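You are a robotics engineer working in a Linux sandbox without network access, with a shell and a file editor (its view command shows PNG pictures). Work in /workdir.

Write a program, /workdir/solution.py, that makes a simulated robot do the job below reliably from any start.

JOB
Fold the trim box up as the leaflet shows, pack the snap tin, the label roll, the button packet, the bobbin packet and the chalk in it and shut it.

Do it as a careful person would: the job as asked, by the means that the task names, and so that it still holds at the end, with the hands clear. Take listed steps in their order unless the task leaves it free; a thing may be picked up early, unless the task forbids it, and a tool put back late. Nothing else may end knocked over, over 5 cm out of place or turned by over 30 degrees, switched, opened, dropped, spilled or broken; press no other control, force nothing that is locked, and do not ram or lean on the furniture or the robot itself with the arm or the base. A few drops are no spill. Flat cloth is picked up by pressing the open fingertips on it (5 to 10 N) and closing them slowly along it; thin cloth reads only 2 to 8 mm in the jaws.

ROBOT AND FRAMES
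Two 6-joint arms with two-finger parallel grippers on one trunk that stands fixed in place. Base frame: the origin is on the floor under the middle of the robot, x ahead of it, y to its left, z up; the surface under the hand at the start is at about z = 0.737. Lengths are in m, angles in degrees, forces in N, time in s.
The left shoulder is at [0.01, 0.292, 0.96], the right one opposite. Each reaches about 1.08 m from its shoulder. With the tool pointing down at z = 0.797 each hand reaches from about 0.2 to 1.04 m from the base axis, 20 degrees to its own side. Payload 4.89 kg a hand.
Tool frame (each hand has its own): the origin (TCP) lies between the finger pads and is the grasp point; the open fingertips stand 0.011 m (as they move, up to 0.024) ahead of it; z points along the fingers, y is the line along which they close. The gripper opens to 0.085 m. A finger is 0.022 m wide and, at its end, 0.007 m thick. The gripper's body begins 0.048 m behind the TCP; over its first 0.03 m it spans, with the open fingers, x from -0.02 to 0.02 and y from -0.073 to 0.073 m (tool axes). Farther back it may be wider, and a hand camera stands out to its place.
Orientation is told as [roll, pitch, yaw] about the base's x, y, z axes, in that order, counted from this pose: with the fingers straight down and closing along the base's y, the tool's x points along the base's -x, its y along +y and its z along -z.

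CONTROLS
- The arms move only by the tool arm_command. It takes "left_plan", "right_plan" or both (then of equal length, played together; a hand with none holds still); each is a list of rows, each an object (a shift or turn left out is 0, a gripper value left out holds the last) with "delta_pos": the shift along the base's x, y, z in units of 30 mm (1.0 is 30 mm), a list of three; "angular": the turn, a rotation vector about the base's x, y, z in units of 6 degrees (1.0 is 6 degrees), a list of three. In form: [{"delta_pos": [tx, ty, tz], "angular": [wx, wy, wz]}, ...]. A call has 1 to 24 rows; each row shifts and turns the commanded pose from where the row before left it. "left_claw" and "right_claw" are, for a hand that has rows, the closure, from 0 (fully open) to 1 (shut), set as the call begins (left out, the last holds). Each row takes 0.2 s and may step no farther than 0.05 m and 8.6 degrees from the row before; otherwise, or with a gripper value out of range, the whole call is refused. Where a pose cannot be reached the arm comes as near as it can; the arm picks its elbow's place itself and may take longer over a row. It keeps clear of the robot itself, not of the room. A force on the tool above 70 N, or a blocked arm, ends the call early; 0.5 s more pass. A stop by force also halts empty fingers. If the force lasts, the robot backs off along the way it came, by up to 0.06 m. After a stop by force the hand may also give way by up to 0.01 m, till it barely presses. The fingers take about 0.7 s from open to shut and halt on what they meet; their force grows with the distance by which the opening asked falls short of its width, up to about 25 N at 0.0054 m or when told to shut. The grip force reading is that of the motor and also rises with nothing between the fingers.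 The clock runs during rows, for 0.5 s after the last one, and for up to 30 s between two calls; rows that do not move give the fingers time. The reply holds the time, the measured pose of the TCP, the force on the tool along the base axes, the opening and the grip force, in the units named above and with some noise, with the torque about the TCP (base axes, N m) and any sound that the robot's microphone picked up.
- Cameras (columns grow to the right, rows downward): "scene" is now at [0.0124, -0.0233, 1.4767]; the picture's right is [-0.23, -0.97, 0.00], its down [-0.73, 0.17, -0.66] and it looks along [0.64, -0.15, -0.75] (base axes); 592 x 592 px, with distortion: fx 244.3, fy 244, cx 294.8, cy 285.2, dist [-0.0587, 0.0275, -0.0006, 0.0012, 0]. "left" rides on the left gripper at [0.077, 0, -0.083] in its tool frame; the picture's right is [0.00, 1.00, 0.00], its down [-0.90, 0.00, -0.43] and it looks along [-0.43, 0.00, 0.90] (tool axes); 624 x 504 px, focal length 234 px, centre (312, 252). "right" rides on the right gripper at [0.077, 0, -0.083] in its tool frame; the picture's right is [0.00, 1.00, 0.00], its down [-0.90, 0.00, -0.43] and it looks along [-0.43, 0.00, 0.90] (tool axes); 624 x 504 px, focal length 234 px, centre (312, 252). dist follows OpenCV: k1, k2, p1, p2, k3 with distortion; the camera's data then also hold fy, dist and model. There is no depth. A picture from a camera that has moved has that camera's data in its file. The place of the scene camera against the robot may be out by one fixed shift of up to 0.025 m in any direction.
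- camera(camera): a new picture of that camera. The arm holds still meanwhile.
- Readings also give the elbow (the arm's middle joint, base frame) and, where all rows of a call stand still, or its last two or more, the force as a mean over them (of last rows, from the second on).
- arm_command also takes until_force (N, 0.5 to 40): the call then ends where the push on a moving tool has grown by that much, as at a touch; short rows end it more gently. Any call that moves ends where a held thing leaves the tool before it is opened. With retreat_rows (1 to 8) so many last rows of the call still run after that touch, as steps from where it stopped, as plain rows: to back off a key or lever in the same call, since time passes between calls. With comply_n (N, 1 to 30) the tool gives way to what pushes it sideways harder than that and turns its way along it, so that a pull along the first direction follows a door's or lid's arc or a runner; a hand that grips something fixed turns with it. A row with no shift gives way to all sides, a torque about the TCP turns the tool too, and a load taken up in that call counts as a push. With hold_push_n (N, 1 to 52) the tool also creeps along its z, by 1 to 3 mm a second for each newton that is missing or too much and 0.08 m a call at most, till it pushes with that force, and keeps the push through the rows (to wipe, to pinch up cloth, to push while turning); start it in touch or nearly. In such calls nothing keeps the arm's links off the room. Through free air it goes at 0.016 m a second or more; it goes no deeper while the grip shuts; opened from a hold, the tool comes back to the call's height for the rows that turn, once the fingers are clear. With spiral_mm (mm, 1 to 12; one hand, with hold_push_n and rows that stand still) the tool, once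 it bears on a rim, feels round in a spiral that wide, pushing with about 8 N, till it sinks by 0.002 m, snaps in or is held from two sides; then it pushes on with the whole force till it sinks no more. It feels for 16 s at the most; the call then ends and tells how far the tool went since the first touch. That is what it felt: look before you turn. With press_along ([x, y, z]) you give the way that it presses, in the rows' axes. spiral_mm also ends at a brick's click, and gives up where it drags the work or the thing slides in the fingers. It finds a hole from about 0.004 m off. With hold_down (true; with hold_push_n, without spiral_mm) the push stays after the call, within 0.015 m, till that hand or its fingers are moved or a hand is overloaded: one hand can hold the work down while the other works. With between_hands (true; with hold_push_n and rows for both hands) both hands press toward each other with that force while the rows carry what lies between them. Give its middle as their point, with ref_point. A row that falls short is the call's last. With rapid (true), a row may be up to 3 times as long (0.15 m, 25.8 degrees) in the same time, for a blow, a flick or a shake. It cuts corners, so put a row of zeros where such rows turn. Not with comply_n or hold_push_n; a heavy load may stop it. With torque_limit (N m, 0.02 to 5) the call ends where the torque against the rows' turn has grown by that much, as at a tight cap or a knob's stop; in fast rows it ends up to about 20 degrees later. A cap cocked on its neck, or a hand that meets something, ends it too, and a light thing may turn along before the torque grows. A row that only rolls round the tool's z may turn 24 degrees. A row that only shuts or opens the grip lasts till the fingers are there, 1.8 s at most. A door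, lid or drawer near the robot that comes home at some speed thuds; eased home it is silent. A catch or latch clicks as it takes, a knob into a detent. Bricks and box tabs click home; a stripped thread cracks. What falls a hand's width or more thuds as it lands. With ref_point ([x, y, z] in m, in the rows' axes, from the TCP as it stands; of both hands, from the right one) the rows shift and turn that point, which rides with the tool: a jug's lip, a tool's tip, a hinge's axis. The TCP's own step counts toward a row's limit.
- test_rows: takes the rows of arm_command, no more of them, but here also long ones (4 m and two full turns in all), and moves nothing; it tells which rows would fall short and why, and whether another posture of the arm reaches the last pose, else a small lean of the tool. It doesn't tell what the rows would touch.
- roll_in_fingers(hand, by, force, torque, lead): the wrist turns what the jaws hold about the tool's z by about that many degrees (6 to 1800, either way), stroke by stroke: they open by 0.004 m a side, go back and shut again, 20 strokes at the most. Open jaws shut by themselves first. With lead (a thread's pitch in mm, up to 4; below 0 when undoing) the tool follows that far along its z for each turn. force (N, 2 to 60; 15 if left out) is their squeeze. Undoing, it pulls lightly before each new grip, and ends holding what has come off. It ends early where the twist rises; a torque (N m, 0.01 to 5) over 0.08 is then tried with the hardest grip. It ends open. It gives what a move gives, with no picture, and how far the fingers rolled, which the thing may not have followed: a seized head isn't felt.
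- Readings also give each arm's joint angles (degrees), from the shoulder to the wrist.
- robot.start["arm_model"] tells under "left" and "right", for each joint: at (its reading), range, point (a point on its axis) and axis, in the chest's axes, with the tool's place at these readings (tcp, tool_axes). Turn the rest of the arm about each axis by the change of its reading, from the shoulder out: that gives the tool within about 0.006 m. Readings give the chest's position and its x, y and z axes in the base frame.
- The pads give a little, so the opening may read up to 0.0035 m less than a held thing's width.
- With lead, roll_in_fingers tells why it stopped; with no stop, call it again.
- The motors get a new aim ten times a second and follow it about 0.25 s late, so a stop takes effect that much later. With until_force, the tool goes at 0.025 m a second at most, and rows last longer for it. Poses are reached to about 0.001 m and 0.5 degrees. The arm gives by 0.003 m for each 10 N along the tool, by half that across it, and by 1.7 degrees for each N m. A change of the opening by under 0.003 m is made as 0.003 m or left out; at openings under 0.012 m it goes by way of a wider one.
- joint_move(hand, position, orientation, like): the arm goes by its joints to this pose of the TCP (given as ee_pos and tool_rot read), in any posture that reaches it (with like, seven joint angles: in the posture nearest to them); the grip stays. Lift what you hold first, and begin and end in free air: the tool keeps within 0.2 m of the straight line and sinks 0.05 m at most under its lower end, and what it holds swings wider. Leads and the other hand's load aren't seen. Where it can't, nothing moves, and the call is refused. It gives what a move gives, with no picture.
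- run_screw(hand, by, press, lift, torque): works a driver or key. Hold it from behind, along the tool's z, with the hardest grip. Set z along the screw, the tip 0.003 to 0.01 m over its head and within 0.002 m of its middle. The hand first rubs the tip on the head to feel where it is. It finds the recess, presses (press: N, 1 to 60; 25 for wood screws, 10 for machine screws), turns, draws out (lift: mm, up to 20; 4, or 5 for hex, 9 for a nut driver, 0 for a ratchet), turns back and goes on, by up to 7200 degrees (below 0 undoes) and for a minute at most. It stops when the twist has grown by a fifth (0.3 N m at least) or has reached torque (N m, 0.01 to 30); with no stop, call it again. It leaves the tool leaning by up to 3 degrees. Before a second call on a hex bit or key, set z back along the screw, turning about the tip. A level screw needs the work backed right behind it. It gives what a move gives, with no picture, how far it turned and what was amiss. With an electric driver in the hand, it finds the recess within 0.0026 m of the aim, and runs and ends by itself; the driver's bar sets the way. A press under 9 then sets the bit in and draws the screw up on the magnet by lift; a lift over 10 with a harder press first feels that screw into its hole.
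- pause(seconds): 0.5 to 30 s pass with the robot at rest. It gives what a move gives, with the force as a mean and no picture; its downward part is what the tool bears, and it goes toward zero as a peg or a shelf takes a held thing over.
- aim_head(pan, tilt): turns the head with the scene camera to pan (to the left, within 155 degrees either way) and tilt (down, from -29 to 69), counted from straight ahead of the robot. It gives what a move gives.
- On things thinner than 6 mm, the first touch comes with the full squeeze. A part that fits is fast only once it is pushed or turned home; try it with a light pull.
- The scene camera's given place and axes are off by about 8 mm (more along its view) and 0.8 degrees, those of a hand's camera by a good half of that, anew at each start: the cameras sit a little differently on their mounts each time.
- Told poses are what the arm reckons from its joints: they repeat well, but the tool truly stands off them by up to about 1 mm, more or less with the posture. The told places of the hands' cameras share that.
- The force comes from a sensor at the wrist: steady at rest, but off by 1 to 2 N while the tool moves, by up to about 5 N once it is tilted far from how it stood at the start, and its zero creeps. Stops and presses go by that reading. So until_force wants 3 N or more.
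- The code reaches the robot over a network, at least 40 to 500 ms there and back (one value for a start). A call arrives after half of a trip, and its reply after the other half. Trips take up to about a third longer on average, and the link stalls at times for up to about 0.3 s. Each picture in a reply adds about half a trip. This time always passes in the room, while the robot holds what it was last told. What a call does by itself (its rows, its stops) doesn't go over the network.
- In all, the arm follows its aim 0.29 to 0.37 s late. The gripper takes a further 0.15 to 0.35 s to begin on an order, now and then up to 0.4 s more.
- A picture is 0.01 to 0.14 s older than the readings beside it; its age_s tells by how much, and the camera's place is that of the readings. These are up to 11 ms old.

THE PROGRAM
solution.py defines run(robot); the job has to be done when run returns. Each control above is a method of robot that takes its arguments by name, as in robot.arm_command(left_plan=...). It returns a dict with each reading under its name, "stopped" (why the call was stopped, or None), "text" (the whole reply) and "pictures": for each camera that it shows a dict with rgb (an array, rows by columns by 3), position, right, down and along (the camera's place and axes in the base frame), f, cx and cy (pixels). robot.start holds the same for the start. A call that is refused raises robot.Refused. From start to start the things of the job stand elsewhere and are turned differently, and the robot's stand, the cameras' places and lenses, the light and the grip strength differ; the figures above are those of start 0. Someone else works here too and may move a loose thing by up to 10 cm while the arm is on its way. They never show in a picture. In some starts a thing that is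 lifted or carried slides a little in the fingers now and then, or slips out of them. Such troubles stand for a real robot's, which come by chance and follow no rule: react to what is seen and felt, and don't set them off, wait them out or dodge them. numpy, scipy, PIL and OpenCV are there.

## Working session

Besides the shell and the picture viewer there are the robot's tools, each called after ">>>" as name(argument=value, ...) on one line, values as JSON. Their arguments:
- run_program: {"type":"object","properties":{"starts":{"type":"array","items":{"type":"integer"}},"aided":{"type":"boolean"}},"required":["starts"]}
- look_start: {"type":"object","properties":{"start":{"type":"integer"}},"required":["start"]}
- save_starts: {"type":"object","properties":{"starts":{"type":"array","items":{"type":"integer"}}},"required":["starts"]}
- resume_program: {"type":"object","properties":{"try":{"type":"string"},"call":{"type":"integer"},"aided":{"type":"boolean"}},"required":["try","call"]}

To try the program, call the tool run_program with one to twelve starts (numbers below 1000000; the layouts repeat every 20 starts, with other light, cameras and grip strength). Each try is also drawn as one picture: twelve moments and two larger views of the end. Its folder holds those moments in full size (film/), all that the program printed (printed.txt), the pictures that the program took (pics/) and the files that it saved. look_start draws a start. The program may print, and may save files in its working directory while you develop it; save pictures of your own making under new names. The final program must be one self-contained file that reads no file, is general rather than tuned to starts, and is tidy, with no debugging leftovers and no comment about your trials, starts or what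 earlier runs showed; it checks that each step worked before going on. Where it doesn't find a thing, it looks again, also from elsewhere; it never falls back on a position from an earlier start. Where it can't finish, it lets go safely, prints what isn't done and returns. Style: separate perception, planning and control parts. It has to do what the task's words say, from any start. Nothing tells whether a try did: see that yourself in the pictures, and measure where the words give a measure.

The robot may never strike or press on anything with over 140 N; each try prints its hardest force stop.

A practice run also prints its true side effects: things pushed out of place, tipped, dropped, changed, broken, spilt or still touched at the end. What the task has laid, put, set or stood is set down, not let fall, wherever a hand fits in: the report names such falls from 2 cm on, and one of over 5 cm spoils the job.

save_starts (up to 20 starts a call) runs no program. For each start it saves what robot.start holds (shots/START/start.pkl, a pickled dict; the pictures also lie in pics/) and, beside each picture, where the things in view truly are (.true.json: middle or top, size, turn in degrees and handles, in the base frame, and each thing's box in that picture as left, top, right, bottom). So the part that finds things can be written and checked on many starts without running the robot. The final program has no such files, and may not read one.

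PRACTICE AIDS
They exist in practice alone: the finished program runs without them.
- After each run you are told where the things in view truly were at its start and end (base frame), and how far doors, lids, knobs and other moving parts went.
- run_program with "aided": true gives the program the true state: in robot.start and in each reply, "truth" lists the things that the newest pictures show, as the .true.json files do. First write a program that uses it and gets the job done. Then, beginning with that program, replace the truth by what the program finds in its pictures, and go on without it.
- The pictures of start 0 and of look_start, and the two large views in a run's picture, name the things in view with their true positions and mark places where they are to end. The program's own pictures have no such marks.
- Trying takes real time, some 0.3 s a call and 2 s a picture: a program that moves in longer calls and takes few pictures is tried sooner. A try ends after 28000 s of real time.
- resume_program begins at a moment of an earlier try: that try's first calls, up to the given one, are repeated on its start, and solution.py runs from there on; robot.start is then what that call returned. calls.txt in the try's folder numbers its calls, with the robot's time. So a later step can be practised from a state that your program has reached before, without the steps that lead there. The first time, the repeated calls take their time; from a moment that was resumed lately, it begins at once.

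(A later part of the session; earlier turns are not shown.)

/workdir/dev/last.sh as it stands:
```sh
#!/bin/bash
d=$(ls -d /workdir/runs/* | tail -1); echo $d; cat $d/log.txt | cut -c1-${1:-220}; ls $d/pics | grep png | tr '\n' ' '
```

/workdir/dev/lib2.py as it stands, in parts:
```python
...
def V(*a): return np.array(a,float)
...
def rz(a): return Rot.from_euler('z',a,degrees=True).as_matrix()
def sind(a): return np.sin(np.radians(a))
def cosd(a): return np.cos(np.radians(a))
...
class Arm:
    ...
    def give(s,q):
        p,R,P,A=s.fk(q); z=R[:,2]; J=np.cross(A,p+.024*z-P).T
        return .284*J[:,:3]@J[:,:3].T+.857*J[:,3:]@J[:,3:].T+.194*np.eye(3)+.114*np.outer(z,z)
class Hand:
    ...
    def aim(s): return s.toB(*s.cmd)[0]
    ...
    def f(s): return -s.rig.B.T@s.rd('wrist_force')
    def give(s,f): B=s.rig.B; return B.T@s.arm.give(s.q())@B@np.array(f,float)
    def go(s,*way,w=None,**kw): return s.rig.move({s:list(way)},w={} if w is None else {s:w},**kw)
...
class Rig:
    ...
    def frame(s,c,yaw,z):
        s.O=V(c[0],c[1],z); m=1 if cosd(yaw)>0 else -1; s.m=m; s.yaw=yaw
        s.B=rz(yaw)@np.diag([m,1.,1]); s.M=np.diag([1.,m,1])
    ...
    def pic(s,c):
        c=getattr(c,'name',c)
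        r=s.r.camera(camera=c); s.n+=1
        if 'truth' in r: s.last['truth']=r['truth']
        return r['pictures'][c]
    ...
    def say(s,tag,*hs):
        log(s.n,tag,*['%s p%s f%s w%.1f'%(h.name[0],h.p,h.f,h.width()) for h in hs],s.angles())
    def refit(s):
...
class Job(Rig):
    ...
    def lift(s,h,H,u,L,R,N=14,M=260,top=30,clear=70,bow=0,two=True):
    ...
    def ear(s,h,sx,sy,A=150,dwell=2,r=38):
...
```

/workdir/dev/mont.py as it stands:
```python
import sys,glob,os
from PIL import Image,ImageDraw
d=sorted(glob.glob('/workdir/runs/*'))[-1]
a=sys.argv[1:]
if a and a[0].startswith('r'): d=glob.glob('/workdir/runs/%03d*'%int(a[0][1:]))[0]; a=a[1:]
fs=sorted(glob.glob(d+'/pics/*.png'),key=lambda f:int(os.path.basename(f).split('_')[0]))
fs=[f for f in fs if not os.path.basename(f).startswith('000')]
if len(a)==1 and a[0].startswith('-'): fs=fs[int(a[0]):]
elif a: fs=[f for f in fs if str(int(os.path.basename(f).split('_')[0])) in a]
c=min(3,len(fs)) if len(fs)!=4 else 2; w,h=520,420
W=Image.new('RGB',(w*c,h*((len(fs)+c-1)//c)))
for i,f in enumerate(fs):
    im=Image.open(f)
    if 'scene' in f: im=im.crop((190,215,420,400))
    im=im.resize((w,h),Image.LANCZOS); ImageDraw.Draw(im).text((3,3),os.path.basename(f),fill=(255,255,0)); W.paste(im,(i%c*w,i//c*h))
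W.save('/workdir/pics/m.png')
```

```bash
cd /workdir && dev/last.sh 160; python3 dev/mont.py -6
```

```text
/workdir/runs/024_start19
frame 624.6 -129.8 -1.77 z 749.4
4 edge 100.3 r p[  -0.1 -144.4    2.5] f[ 0.3 10.5 -3.7] w85.6  rfe=76 lfe=75.9 rbe=-0.5 ls=79.6 rs=78.5 box[ 0.4 -0.2  1.6] y-2 t0
5 stage1 r p[  -0.2 -131.7   45. ] f[-0.2  7.2 -1.5] w85.6  iw=12.8 wt=13.8 fw=12.6 rfe=76 lfe=75.9 rbe=-0.5 ls=79.6 rs=78.5 box[ 0.4 -0.2  1.6] y-2 t0
7 ready r p[  -0.1 -204.7    1.9] f[-0.1 -0.5 -0.3] w0.0  fw=0.7 rbe=-0.5 ls=79.6 rs=78.5 rfe=76 lfe=75.9 box[ 0.4 -0.2  1.6] y-2 t0
8 A1 r p[  -0.2 -178.9   44.2] f[ 0.5  6.8 -2.6] w0.0  iw=14.8 wt=34.9 fw=3.3 rbe=-0.5 ls=79.6 rs=78.5 rfe=76 lfe=75.9 box[0.4 0.8 1.6] y-2 t0
9 A2 r p[   0.2 -146.8   46.4] f[-0.   3.5 -1.4] w0.0  iw=11.9 wt=69.9 fw=8.9 rfe=76 lfe=75.9 rbe=-0.5 ls=79.6 rs=78.5 box[0.4 0.8 1.6] y-2 t0
10 B 25 110 r p[   0.2 -128.7   60.3] f[-1.1  2.8  0.5] w0.0  iw=9.8 wt=73 fw=28 rfe=76 lfe=75.9 rbe=-0.5 ls=79.6 rs=78.5 box[0.4 0.8 1.6] y-2 t0
11 B 45 130 r p[   0.3 -105.7   67. ] f[-0.7  2.8 -0.8] w0.0  iw=9.2 wt=75.1 fw=47.9 rfe=76.6 lfe=77.1 rbe=-0.5 ls=78.6 rs=78.1 box[0.4 0.8 1.6] y-2 t0
12 B 65 148 r p[ -0.2 -82.7  66.7] f[-1.1  2.2 -1.6] w0.0  iw=8.7 wt=74.4 fw=67.9 rfe=87.3 lfe=86.8 rbe=-0.5 ls=77 rs=76.5 box[0.4 0.8 1.6] y-2 t0
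13 B 80 160 r p[ -0.1 -68.1  62.6] f[-1.2  1.5 -3. ] w0.0  iw=8.6 wt=72.7 fw=81.6 lfe=104.9 rfe=105.6 rbe=-0.5 ls=78.4 rs=78 box[0.4 0.8 1.6] y-2 t0
14 B 86 170 r p[ -0.  -59.9  57.8] f[ 1.5 -0.7 -6.8] w0.0  iw=8.9 wt=72.5 fw=89.5 rfe=117 lfe=116.2 rbe=-0.5 ls=81.7 rs=81.5 box[0.4 0.8 1.6] y-2 t0
16 flat r p[  0.1 -59.   51.9] f[-0.2 -1.4 -9.9] w0.0  iw=10 wt=80.5 fw=89.7 lfe=114.8 rfe=115.8 rbe=-0.5 ls=87.3 rs=87.3 box[0.4 0.8 1.6] y-2 t0
17 down r p[ -0.2 -59.   50.4] f[  3.4  -1.9 -15.9] w0.0  iw=6.7 wt=86.3 fw=89.4 lfe=114.6 rfe=115.7 rbe=-0.5 ls=89.3 rs=89.3 box[0.4 0.8 1.6] y-2 t0
18 down r p[  0.  -58.8  49.2] f[  6.   -1.6 -27.1] w0.0  iw=5.9 wt=90.6 fw=89.5 lfe=113.8 rfe=114.9 rbe=-0.5 ls=91.6 rs=91.6 box[0.4 0.8 1.6] y-2 t0
20 down r p[  0.1 -58.9  48.8] f[ 12.1  -0.3 -49.8] w0.0  iw=4.8 wt=91.6 fw=89.5 lfe=113.8 rfe=114.7 rbe=-0.5 ls=91.6 rs=91.7 box[0.4 0.8 1.6] y-2 t0
   STOP 21 stopped in row 2 (right hand): the force on the tool passed its limit at 74 N (the readings are from after the stop); the commanded pose is now the m
21 down r p[  1.7 -58.9  49.6] f[ 2.1 -0.4 -7.9] w0.0  iw=3.7 wt=91.9 fw=88.8 lfe=109.8 rfe=111.4 rbe=-0.5 ls=90.8 rs=91 box[1.4 0.8 1.6] y-2 t0
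   STOP 23 stopped in row 7 (right hand): the force on the tool passed its limit at 79 N (the readings are from after the stop); the commanded pose is now the m
23 in r p[  2.4 -59.2  49.3] f[ 2.   0.7 -6.3] w0.0  iw=3.7 wt=93 fw=88 lfe=105 rfe=107.5 rbe=-0.5 ls=90.7 rs=90.9 box[2.4 0.9 1.6] y-2 t0
   STOP 24 stopped in row 7 (right hand): the force on the tool passed its limit at 78 N (the readings are from after the stop); the commanded pose is now the m
24 in r p[  2.8 -59.4  48.7] f[ 2.1  0.9 -6. ] w0.0  iw=4.4 wt=94.4 fw=87.5 lfe=100.8 rfe=104.2 rbe=-0.5 ls=90.9 rs=91.2 box[2.4 0.9 1.6] y-2 t0
   STOP 25 stopped in row 7 (right hand): the force on the tool passed its limit at 76 N (the readings are from after the stop); the commanded pose is now the m
25 in r p[  3.2 -61.3  48.3] f[ 1.8 -0.  -5.9] w0.0  iw=6.4 wt=95.6 fw=86 lfe=93.6 rfe=100.3 rbe=-0.5 ls=90.5 rs=91.4 box[ 3.4 -0.1  1.6] y-2 t0
   STOP 26 stopped in row 7 (right hand): the force on the tool passed its limit at 76 N (the readings are from after the stop); the commanded pose is now the m
26 in r p[  3.5 -62.   48.4] f[ 1.8 -0.6 -6.8] w0.0  iw=7.1 wt=95.1 fw=85.7 lfe=89.6 rfe=97.6 ls=89.9 rbe=-0.5 rs=91 box[ 3.4 -0.1  1.6] y-2 t0
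   STOP 28 stopped in row 1 (right hand): the force on the tool passed its limit at 73 N (the readings are from after the stop); the commanded pose is now the m
28 off r p[  4.3 -60.7  47.5] f[ 2.8 -1.2 -6.4] w0.0  iw=7.1 wt=95.7 fw=86.7 lfe=89.5 rfe=96.4 ls=89.7 rbe=-0.5 rs=91.1 box[ 4.4 -0.1  1.6] y-2 t0
049_right.png 067_right.png 071_right.png 075_right.png 081_right.png 083_right.png 
```

View /workdir/pics/m.png

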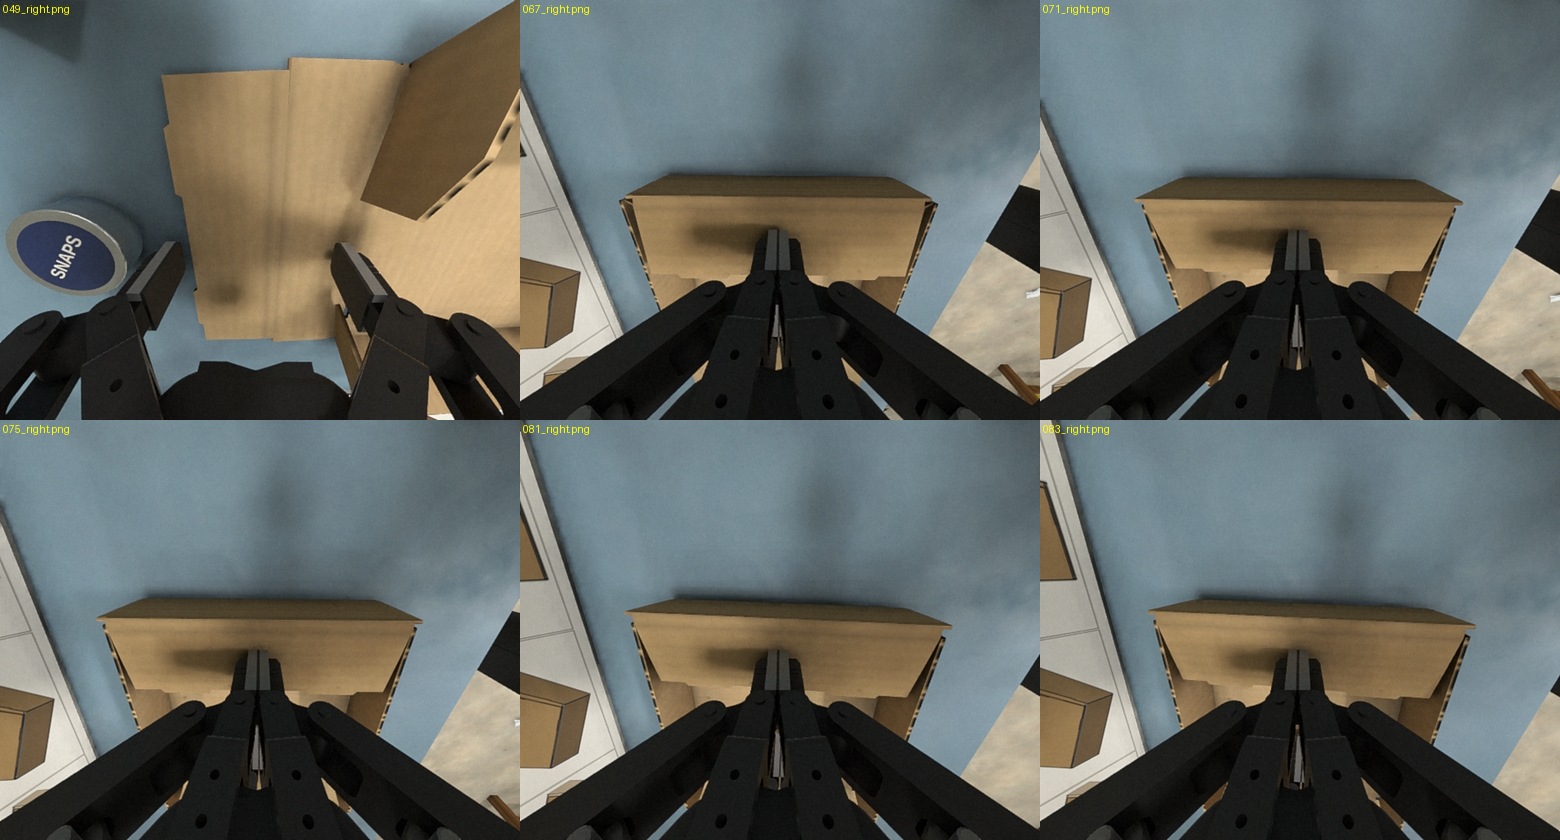

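```bash
cd /workdir && cat > dev/e10.py <<'E'
def run(robot):
    b=Job(robot); b.frame((625,-130),-2,749.4); b.pic('right'); b.refit(); F,K=b.F,b.K
    RF=rz(90)@R0
    F.go(V(130,-120,90),w=0); b.refit()
    for sg in (1,-1): b.ear(F,sg,-1,A=115,dwell=0)
    F.go((V(0,-150,100),R0)); b.pic(F); b.refit()
    b.lift(F,(0,-86.5),(0,1),99.5,R0,N=9,top=32,clear=40,bow=.36,two=False)
    F.go(V(0,-205,60),(V(0,-205,30),RF),V(0,-205,1.2),w=0,ang=8); b.say('ready',F)
    def C(th,ps,r,lap=0,f=(0,0)):
        return V(0,-86.5-48*cosd(th)-r*cosd(ps)-1.5*sind(ps)-11,max(1.2,1.5+48*sind(th)+r*sind(ps)-1.5*cosd(ps)-lap))+F.give((0,*f))
    F.go(C(1,3,51.5,5,(7,0)),C(1,3,51.5,5,(7,0)),C(7,18,51.5,4,(8,0)),C(12,32,51.5,4,(11,-2)),C(10,50,51,4,(9,-3)),step=6); b.say('A1',F)
    F.go(C(6,70,50,4,(6,-3)),C(4,90,43,0,(6,-3)),step=8); b.say('A2',F)
    for th,ps in ((25,110),(45,130),(65,148),(78,160),(82,170),(80,177),(74,178),(78,178),(84,180)):
        F.go(C(th,ps,42,0,(3*sind(ps),5*cosd(ps))),step=8); b.say('B %d %d'%(th,ps),F)
    b.pic(F)
    y=F.aim[1]
    for z in (45,38,28,18):
        F.go(V(0,y,z),step=5); b.say('down',F)
        if F.f[2]<-35: return
    b.pic(F)
    for y in (-62,-66,-69,-72):
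        F.go(V(0,y,16),step=5); b.say('in',F)
    b.pic(F)
    F.go(V(0,-58,16)); b.say('off',F); b.pic(F)
E
cat dev/lib2.py dev/e10.py > solution.py
```

```text
(no output)
```

>>> resume_program(try="runs/022_start19", call=25, aided=true)

```text
start 19: the program ran to its end; ended at 115 s after 34 calls; force stops 0; side effects: kit box is still touched; kit box inner is still touched; picture: runs/025_start19/film.png
truly, at the start (base frame, m): trim box middle [0.625, -0.13, 0.751], turned -2.0 degrees; snap tin middle [0.608, -0.37, 0.759], turned 141.0 degrees; trim box inside top [0.625, -0.128, 0.753], turned -2.0 degrees; label roll middle [0.634, 0.273, 0.76], turned 129.0 degrees; button packet middle [0.475, -0.363, 0.76], turned -119.0 degrees; bobbin packet middle [0.776, -0.394, 0.76], turned 1.0 degrees; chalk middle [0.928, 0.217, 0.758], turned -156.0 degrees; trim box left lid wing middle [0.527, 0.093, 0.751], turned to 0.0 degrees (shut 90.0, open 0.0); trim box lid middle [0.632, 0.086, 0.751], turned to 0.0 degrees (shut 90.0, open 0.0); trim box lid flap middle [0.635, 0.187, 0.751], turned to 0.0 degrees (shut 90.0, open 0.0); trim box left back ear middle [0.513, -0.016, 0.751], turned to 0.0 degrees (shut 90.0, open 0.0); trim box back wall middle [0.629, -0.019, 0.751], turned to -0.0 degrees (shut 90.0, open 0.0); trim box right lid wing middle [0.738, 0.086, 0.751], turned to 0.0 degrees (shut 90.0, open 0.0); trim box left front ear middle [0.506, -0.239, 0.751], turned to -0.0 degrees (shut 90.0, open 0.0); trim box inner wall middle [0.62, -0.295, 0.751], turned to 0.0 degrees (shut 90.0, open 0.0); trim box wall top middle [0.621, -0.268, 0.751], turned to -0.0 degrees (shut 90.0, open 0.0)
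truly, at the end (base frame, m): trim box middle [0.625, -0.129, 0.751], turned -2.0 degrees; snap tin middle [0.608, -0.371, 0.759], turned 141.0 degrees; trim box inside top [0.625, -0.128, 0.753], turned -2.0 degrees; label roll middle [0.634, 0.273, 0.76], turned 129.0 degrees; button packet middle [0.475, -0.363, 0.76], turned -119.0 degrees; bobbin packet middle [0.776, -0.394, 0.76], turned 1.0 degrees; chalk middle [0.928, 0.217, 0.758], turned -156.0 degrees; trim box inner wall middle [0.623, -0.184, 0.797], turned to 0.1 degrees (shut 90.0, open 0.0); trim box wall top middle [0.622, -0.211, 0.799], turned to 91.6 degrees (shut 90.0, open 0.0); trim box front wall middle [0.622, -0.215, 0.775], turned to 91.4 degrees (shut 90.0, open 0.0); trim box back wall middle [0.629, -0.019, 0.751], turned to 0.0 degrees (shut 90.0, open 0.0); trim box right front ear middle [0.687, -0.203, 0.775], turned to 112.9 degrees (shut 90.0, open 0.0); trim box left front ear middle [0.558, -0.199, 0.775], turned to 111.6 degrees (shut 90.0, open 0.0); trim box left back ear middle [0.537, -0.016, 0.775], turned to -0.4 degrees (shut 90.0, open 0.0); trim box right back ear middle [0.72, -0.022, 0.775], turned to -0.5 degrees (shut 90.0, open 0.0); trim box left side middle [0.534, -0.126, 0.775], turned to 90.6 degrees (shut 90.0, open 0.0)
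truly, parts that move: trim box left lid wing turns from 90 (shut) to 0 (open) degrees: 0 at the start, 0 to 0 on the way, 0 at the end; trim box lid turns from 90 (shut) to 0 (open) degrees: 0 at the start, -0.1 to 0 on the way, -0.1 at the end; trim box lid flap turns from 90 (shut) to 0 (open) degrees: 0 at the start, 0 to 0 on the way, 0 at the end; trim box left back ear turns from 90 (shut) to 0 (open) degrees: 0 at the start, -11.1 to 0 on the way, -0.4 at the end; trim box back wall turns from 90 (shut) to 0 (open) degrees: -0 at the start, -0 to -0 on the way, 0 at the end; trim box right lid wing turns from 90 (shut) to 0 (open) degrees: 0 at the start, 0 to 0 on the way, 0 at the end; trim box left front ear turns from 90 (shut) to 0 (open) degrees: -0 at the start, -11.1 to 126.3 on the way, 111.6 at the end; trim box inner wall turns from 90 (shut) to 0 (open) degrees: 0 at the start, -0.4 to 15.5 on the way, 0.1 at the end
```

```bash
cd /workdir && dev/last.sh 160 | sed 's/ rbe=-0.5//; s/box.*//'
```

```text
/workdir/runs/025_start19
frame 624.5 -129.7 -1.83 z 749.4
frame 624.5 -129.7 -1.83 z 749.4
4 ear r p[ 54.2 -77.6  13.8] f[ 1.5  1.4 -1.3] w0.0  rfe=112.3 rs=82.4 ls=82.5 
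5 ear rest  rfe=55.9 ls=82.5 rs=80.6 
7 ear r p[-53.4 -77.4  13.6] f[ 1.1  1.3 -0.8] w0.0  lfe=111.4 ls=82.6 rs=80.6 
8 ear rest  lfe=55.1 ls=81 rs=80.6 
frame 624.6 -129.8 -1.77 z 749.4
13 edge 100.1 r p[   0.7 -144.2    2.3] f[ 0.4 11.  -3.8] w85.6  rfe=55.9 lfe=55.1 ls=81 
14 stage1 r p[   0.  -123.7   53.3] f[-0.1 -0.2  0.1] w85.1  fw=1 rfe=55.9 lfe=55.1 ls=81 
16 edge 100.0 r p[   0.2 -144.1    2.5] f[-0.7  7.8 -3. ] w85.6  fw=1 rfe=55.9 lfe=55.1 ls=81 
17 stage1 r p[  -0.1 -126.5   53.9] f[-0.8  6.6 -1.8] w85.6  iw=12.8 wt=14.2 fw=19.1 rfe=56.3 lfe=55.7 ls=79.3 
19 ready r p[  -0.4 -205.1    1.8] f[-0.3 -0.5 -0.3] w0.0  wt=-0.8 fw=2.6 ls=78.2 rs=78.5 rfe=55.9 
20 A1 r p[   0.5 -178.8   44.4] f[ 0.2  6.8 -3.1] w0.0  iw=15.5 wt=30.2 fw=7.7 ls=78.2 rs=78.5 rfe=55.9 
21 A2 r p[   0.  -146.3   46.9] f[-0.3  2.5 -1.3] w0.0  iw=14.5 wt=57.8 fw=17.4 rfe=55.9 lfe=55.1 ls=78.2 
22 B 25 110 r p[   0.2 -128.9   61.1] f[-0.8  3.6 -0.2] w0.0  iw=11.7 wt=58.6 fw=36.9 rfe=61.7 lfe=61.1 ls=68.8 
23 B 45 130 r p[   0.3 -106.6   67.8] f[-0.7  2.8 -1.3] w0.0  iw=11.1 wt=60.3 fw=56.5 rfe=74.1 lfe=73.9 ls=67.9 
24 B 65 148 r p[  0.3 -83.4  67.9] f[ 0.5  2.3 -3. ] w0.0  iw=10.6 wt=58.3 fw=76.9 rfe=95.1 lfe=95.2 ls=68 
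25 B 78 160 r p[  0.4 -69.1  63.7] f[-0.   1.1 -5.1] w0.0  iw=10.6 wt=57.2 fw=89.8 rfe=114.1 lfe=114.2 ls=71.4 
26 B 82 170 r p[  0.5 -62.6  59.9] f[ 0.1 -1.1 -8.5] w0.0  iw=10.6 wt=57.8 fw=96 rfe=124.4 lfe=124.6 ls=75.3 
27 B 80 177 r p[  0.7 -62.   58.1] f[  4.2  -3.2 -18.2] w0.0  iw=12.3 wt=58.6 fw=96.3 rfe=126.2 lfe=126.3 ls=76.6 
28 B 74 178 r p[  0.7 -67.9  52.4] f[  1.9  -2.1 -11. ] w0.0  iw=12.5 wt=78.2 fw=88.6 rfe=111.7 lfe=111.4 ls=86.5 
29 B 78 178 r p[  0.6 -65.8  51.9] f[-0.5  0.6 -7.2] w0.0  iw=9.8 wt=79.3 fw=91.1 rfe=113.5 lfe=113.1 ls=87.4 
30 B 84 180 r p[  1.2 -62.6  51.9] f[ 0.3  5.  -9.5] w0.0  iw=9.6 wt=79.5 fw=91.3 rfe=111.7 lfe=110.3 ls=87.6 
32 down r p[  1.2 -62.3  51.4] f[  2.5   4.8 -16.1] w0.0  iw=9.6 wt=79.9 fw=91.4 rfe=111.7 lfe=110.4 ls=87.8 
33 down r p[  1.2 -62.3  50.9] f[  6.3   5.2 -30.1] w0.0  iw=7.8 wt=82.5 fw=91.4 rfe=112 lfe=110.7 ls=88.4 
34 down r p[  1.2 -62.2  49.3] f[ 10.9   5.9 -49.1] w0.0  wt=91.4 fw=91.4 rfe=112.9 lfe=111.6 ls=90.6 
035_right.png 047_right.png 073_right.png 
```

```bash
cd /workdir && ls -la . dev runs | head -120
```

```text
.:
total 48
drwxr-xr-x  7 agent agent  4096 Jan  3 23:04 .
drwxr-xr-x 22 root  root   4096 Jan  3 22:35 ..
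drwxr-xr-x  2 agent agent  4096 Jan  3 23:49 dev
drwxr-xr-x  2 agent agent  4096 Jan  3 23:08 pics
drwxr-xr-x 30 agent agent  4096 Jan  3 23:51 runs
drwxr-xr-x 22 agent agent  4096 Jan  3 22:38 shots
-rw-r--r--  1 agent agent 13362 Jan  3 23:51 solution.py
drwxr-xr-x  3 agent agent  4096 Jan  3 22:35 start0

dev:
total 88
drwxr-xr-x 2 agent agent  4096 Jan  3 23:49 .
drwxr-xr-x 7 agent agent  4096 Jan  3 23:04 ..
-rw-r--r-- 1 agent agent  1462 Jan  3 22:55 e1.py
-rw-r--r-- 1 agent agent  1270 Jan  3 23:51 e10.py
-rw-r--r-- 1 agent agent  1478 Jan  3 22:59 e2.py
-rw-r--r-- 1 agent agent  2260 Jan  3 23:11 e3.py
-rw-r--r-- 1 agent agent   433 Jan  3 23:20 e4.py
-rw-r--r-- 1 agent agent   916 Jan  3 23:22 e5.py
-rw-r--r-- 1 agent agent   520 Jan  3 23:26 e6.py
-rw-r--r-- 1 agent agent   753 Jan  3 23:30 e7.py
-rw-r--r-- 1 agent agent   575 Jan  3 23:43 e8.py
-rw-r--r-- 1 agent agent  1487 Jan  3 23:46 e9.py
-rw-r--r-- 1 agent agent  1679 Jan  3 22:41 geo.py
-rw-r--r-- 1 agent agent  1293 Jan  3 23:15 kin.py
-rwxr-xr-x 1 agent agent   131 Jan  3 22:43 last.sh
-rw-r--r-- 1 agent agent  1143 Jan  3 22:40 lib0.py
-rw-r--r-- 1 agent agent  7396 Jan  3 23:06 lib1.py
-rw-r--r-- 1 agent agent 12092 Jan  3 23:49 lib2.py
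-rw-r--r-- 1 agent agent     0 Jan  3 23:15 log.txt
-rw-r--r-- 1 agent agent   851 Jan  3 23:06 mont.py

runs:
total 120
drwxr-xr-x 30 agent agent 4096 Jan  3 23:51 .
drwxr-xr-x  7 agent agent 4096 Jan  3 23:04 ..
drwxr-xr-x  3 agent agent 4096 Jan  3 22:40 002_start19
drwxr-xr-x  4 agent agent 4096 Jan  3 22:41 003_start19
drwxr-xr-x  4 agent agent 4096 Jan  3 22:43 004_start19
drwxr-xr-x  4 agent agent 4096 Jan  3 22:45 005_start19
drwxr-xr-x  4 agent agent 4096 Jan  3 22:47 006_start19
drwxr-xr-x  4 agent agent 4096 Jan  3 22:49 007_start19
drwxr-xr-x  4 agent agent 4096 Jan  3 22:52 008_start19
drwxr-xr-x  4 agent agent 4096 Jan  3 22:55 009_start19
drwxr-xr-x  4 agent agent 4096 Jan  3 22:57 010_start19
drwxr-xr-x  4 agent agent 4096 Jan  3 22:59 011_start19
drwxr-xr-x  4 agent agent 4096 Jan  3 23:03 012_start19
drwxr-xr-x  4 agent agent 4096 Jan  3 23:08 013_start19
drwxr-xr-x  4 agent agent 4096 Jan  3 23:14 014_start19
drwxr-xr-x  4 agent agent 4096 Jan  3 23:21 015_start10
drwxr-xr-x  4 agent agent 4096 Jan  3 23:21 015_start19
drwxr-xr-x  4 agent agent 4096 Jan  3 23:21 015_start39
drwxr-xr-x  4 agent agent 4096 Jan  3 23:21 015_start5
drwxr-xr-x  4 agent agent 4096 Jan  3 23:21 015_start8
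drwxr-xr-x  4 agent agent 4096 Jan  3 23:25 016_start19
drwxr-xr-x  4 agent agent 4096 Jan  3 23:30 017_start19
drwxr-xr-x  4 agent agent 4096 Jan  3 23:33 018_start19
drwxr-xr-x  4 agent agent 4096 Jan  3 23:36 019_start19
drwxr-xr-x  4 agent agent 4096 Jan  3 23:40 020_start19
drwxr-xr-x  4 agent agent 4096 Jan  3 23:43 021_start19
drwxr-xr-x  4 agent agent 4096 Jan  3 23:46 022_start19
drwxr-xr-x  4 agent agent 4096 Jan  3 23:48 023_start19
drwxr-xr-x  4 agent agent 4096 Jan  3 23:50 024_start19
drwxr-xr-x  4 agent agent 4096 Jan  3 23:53 025_start19
```

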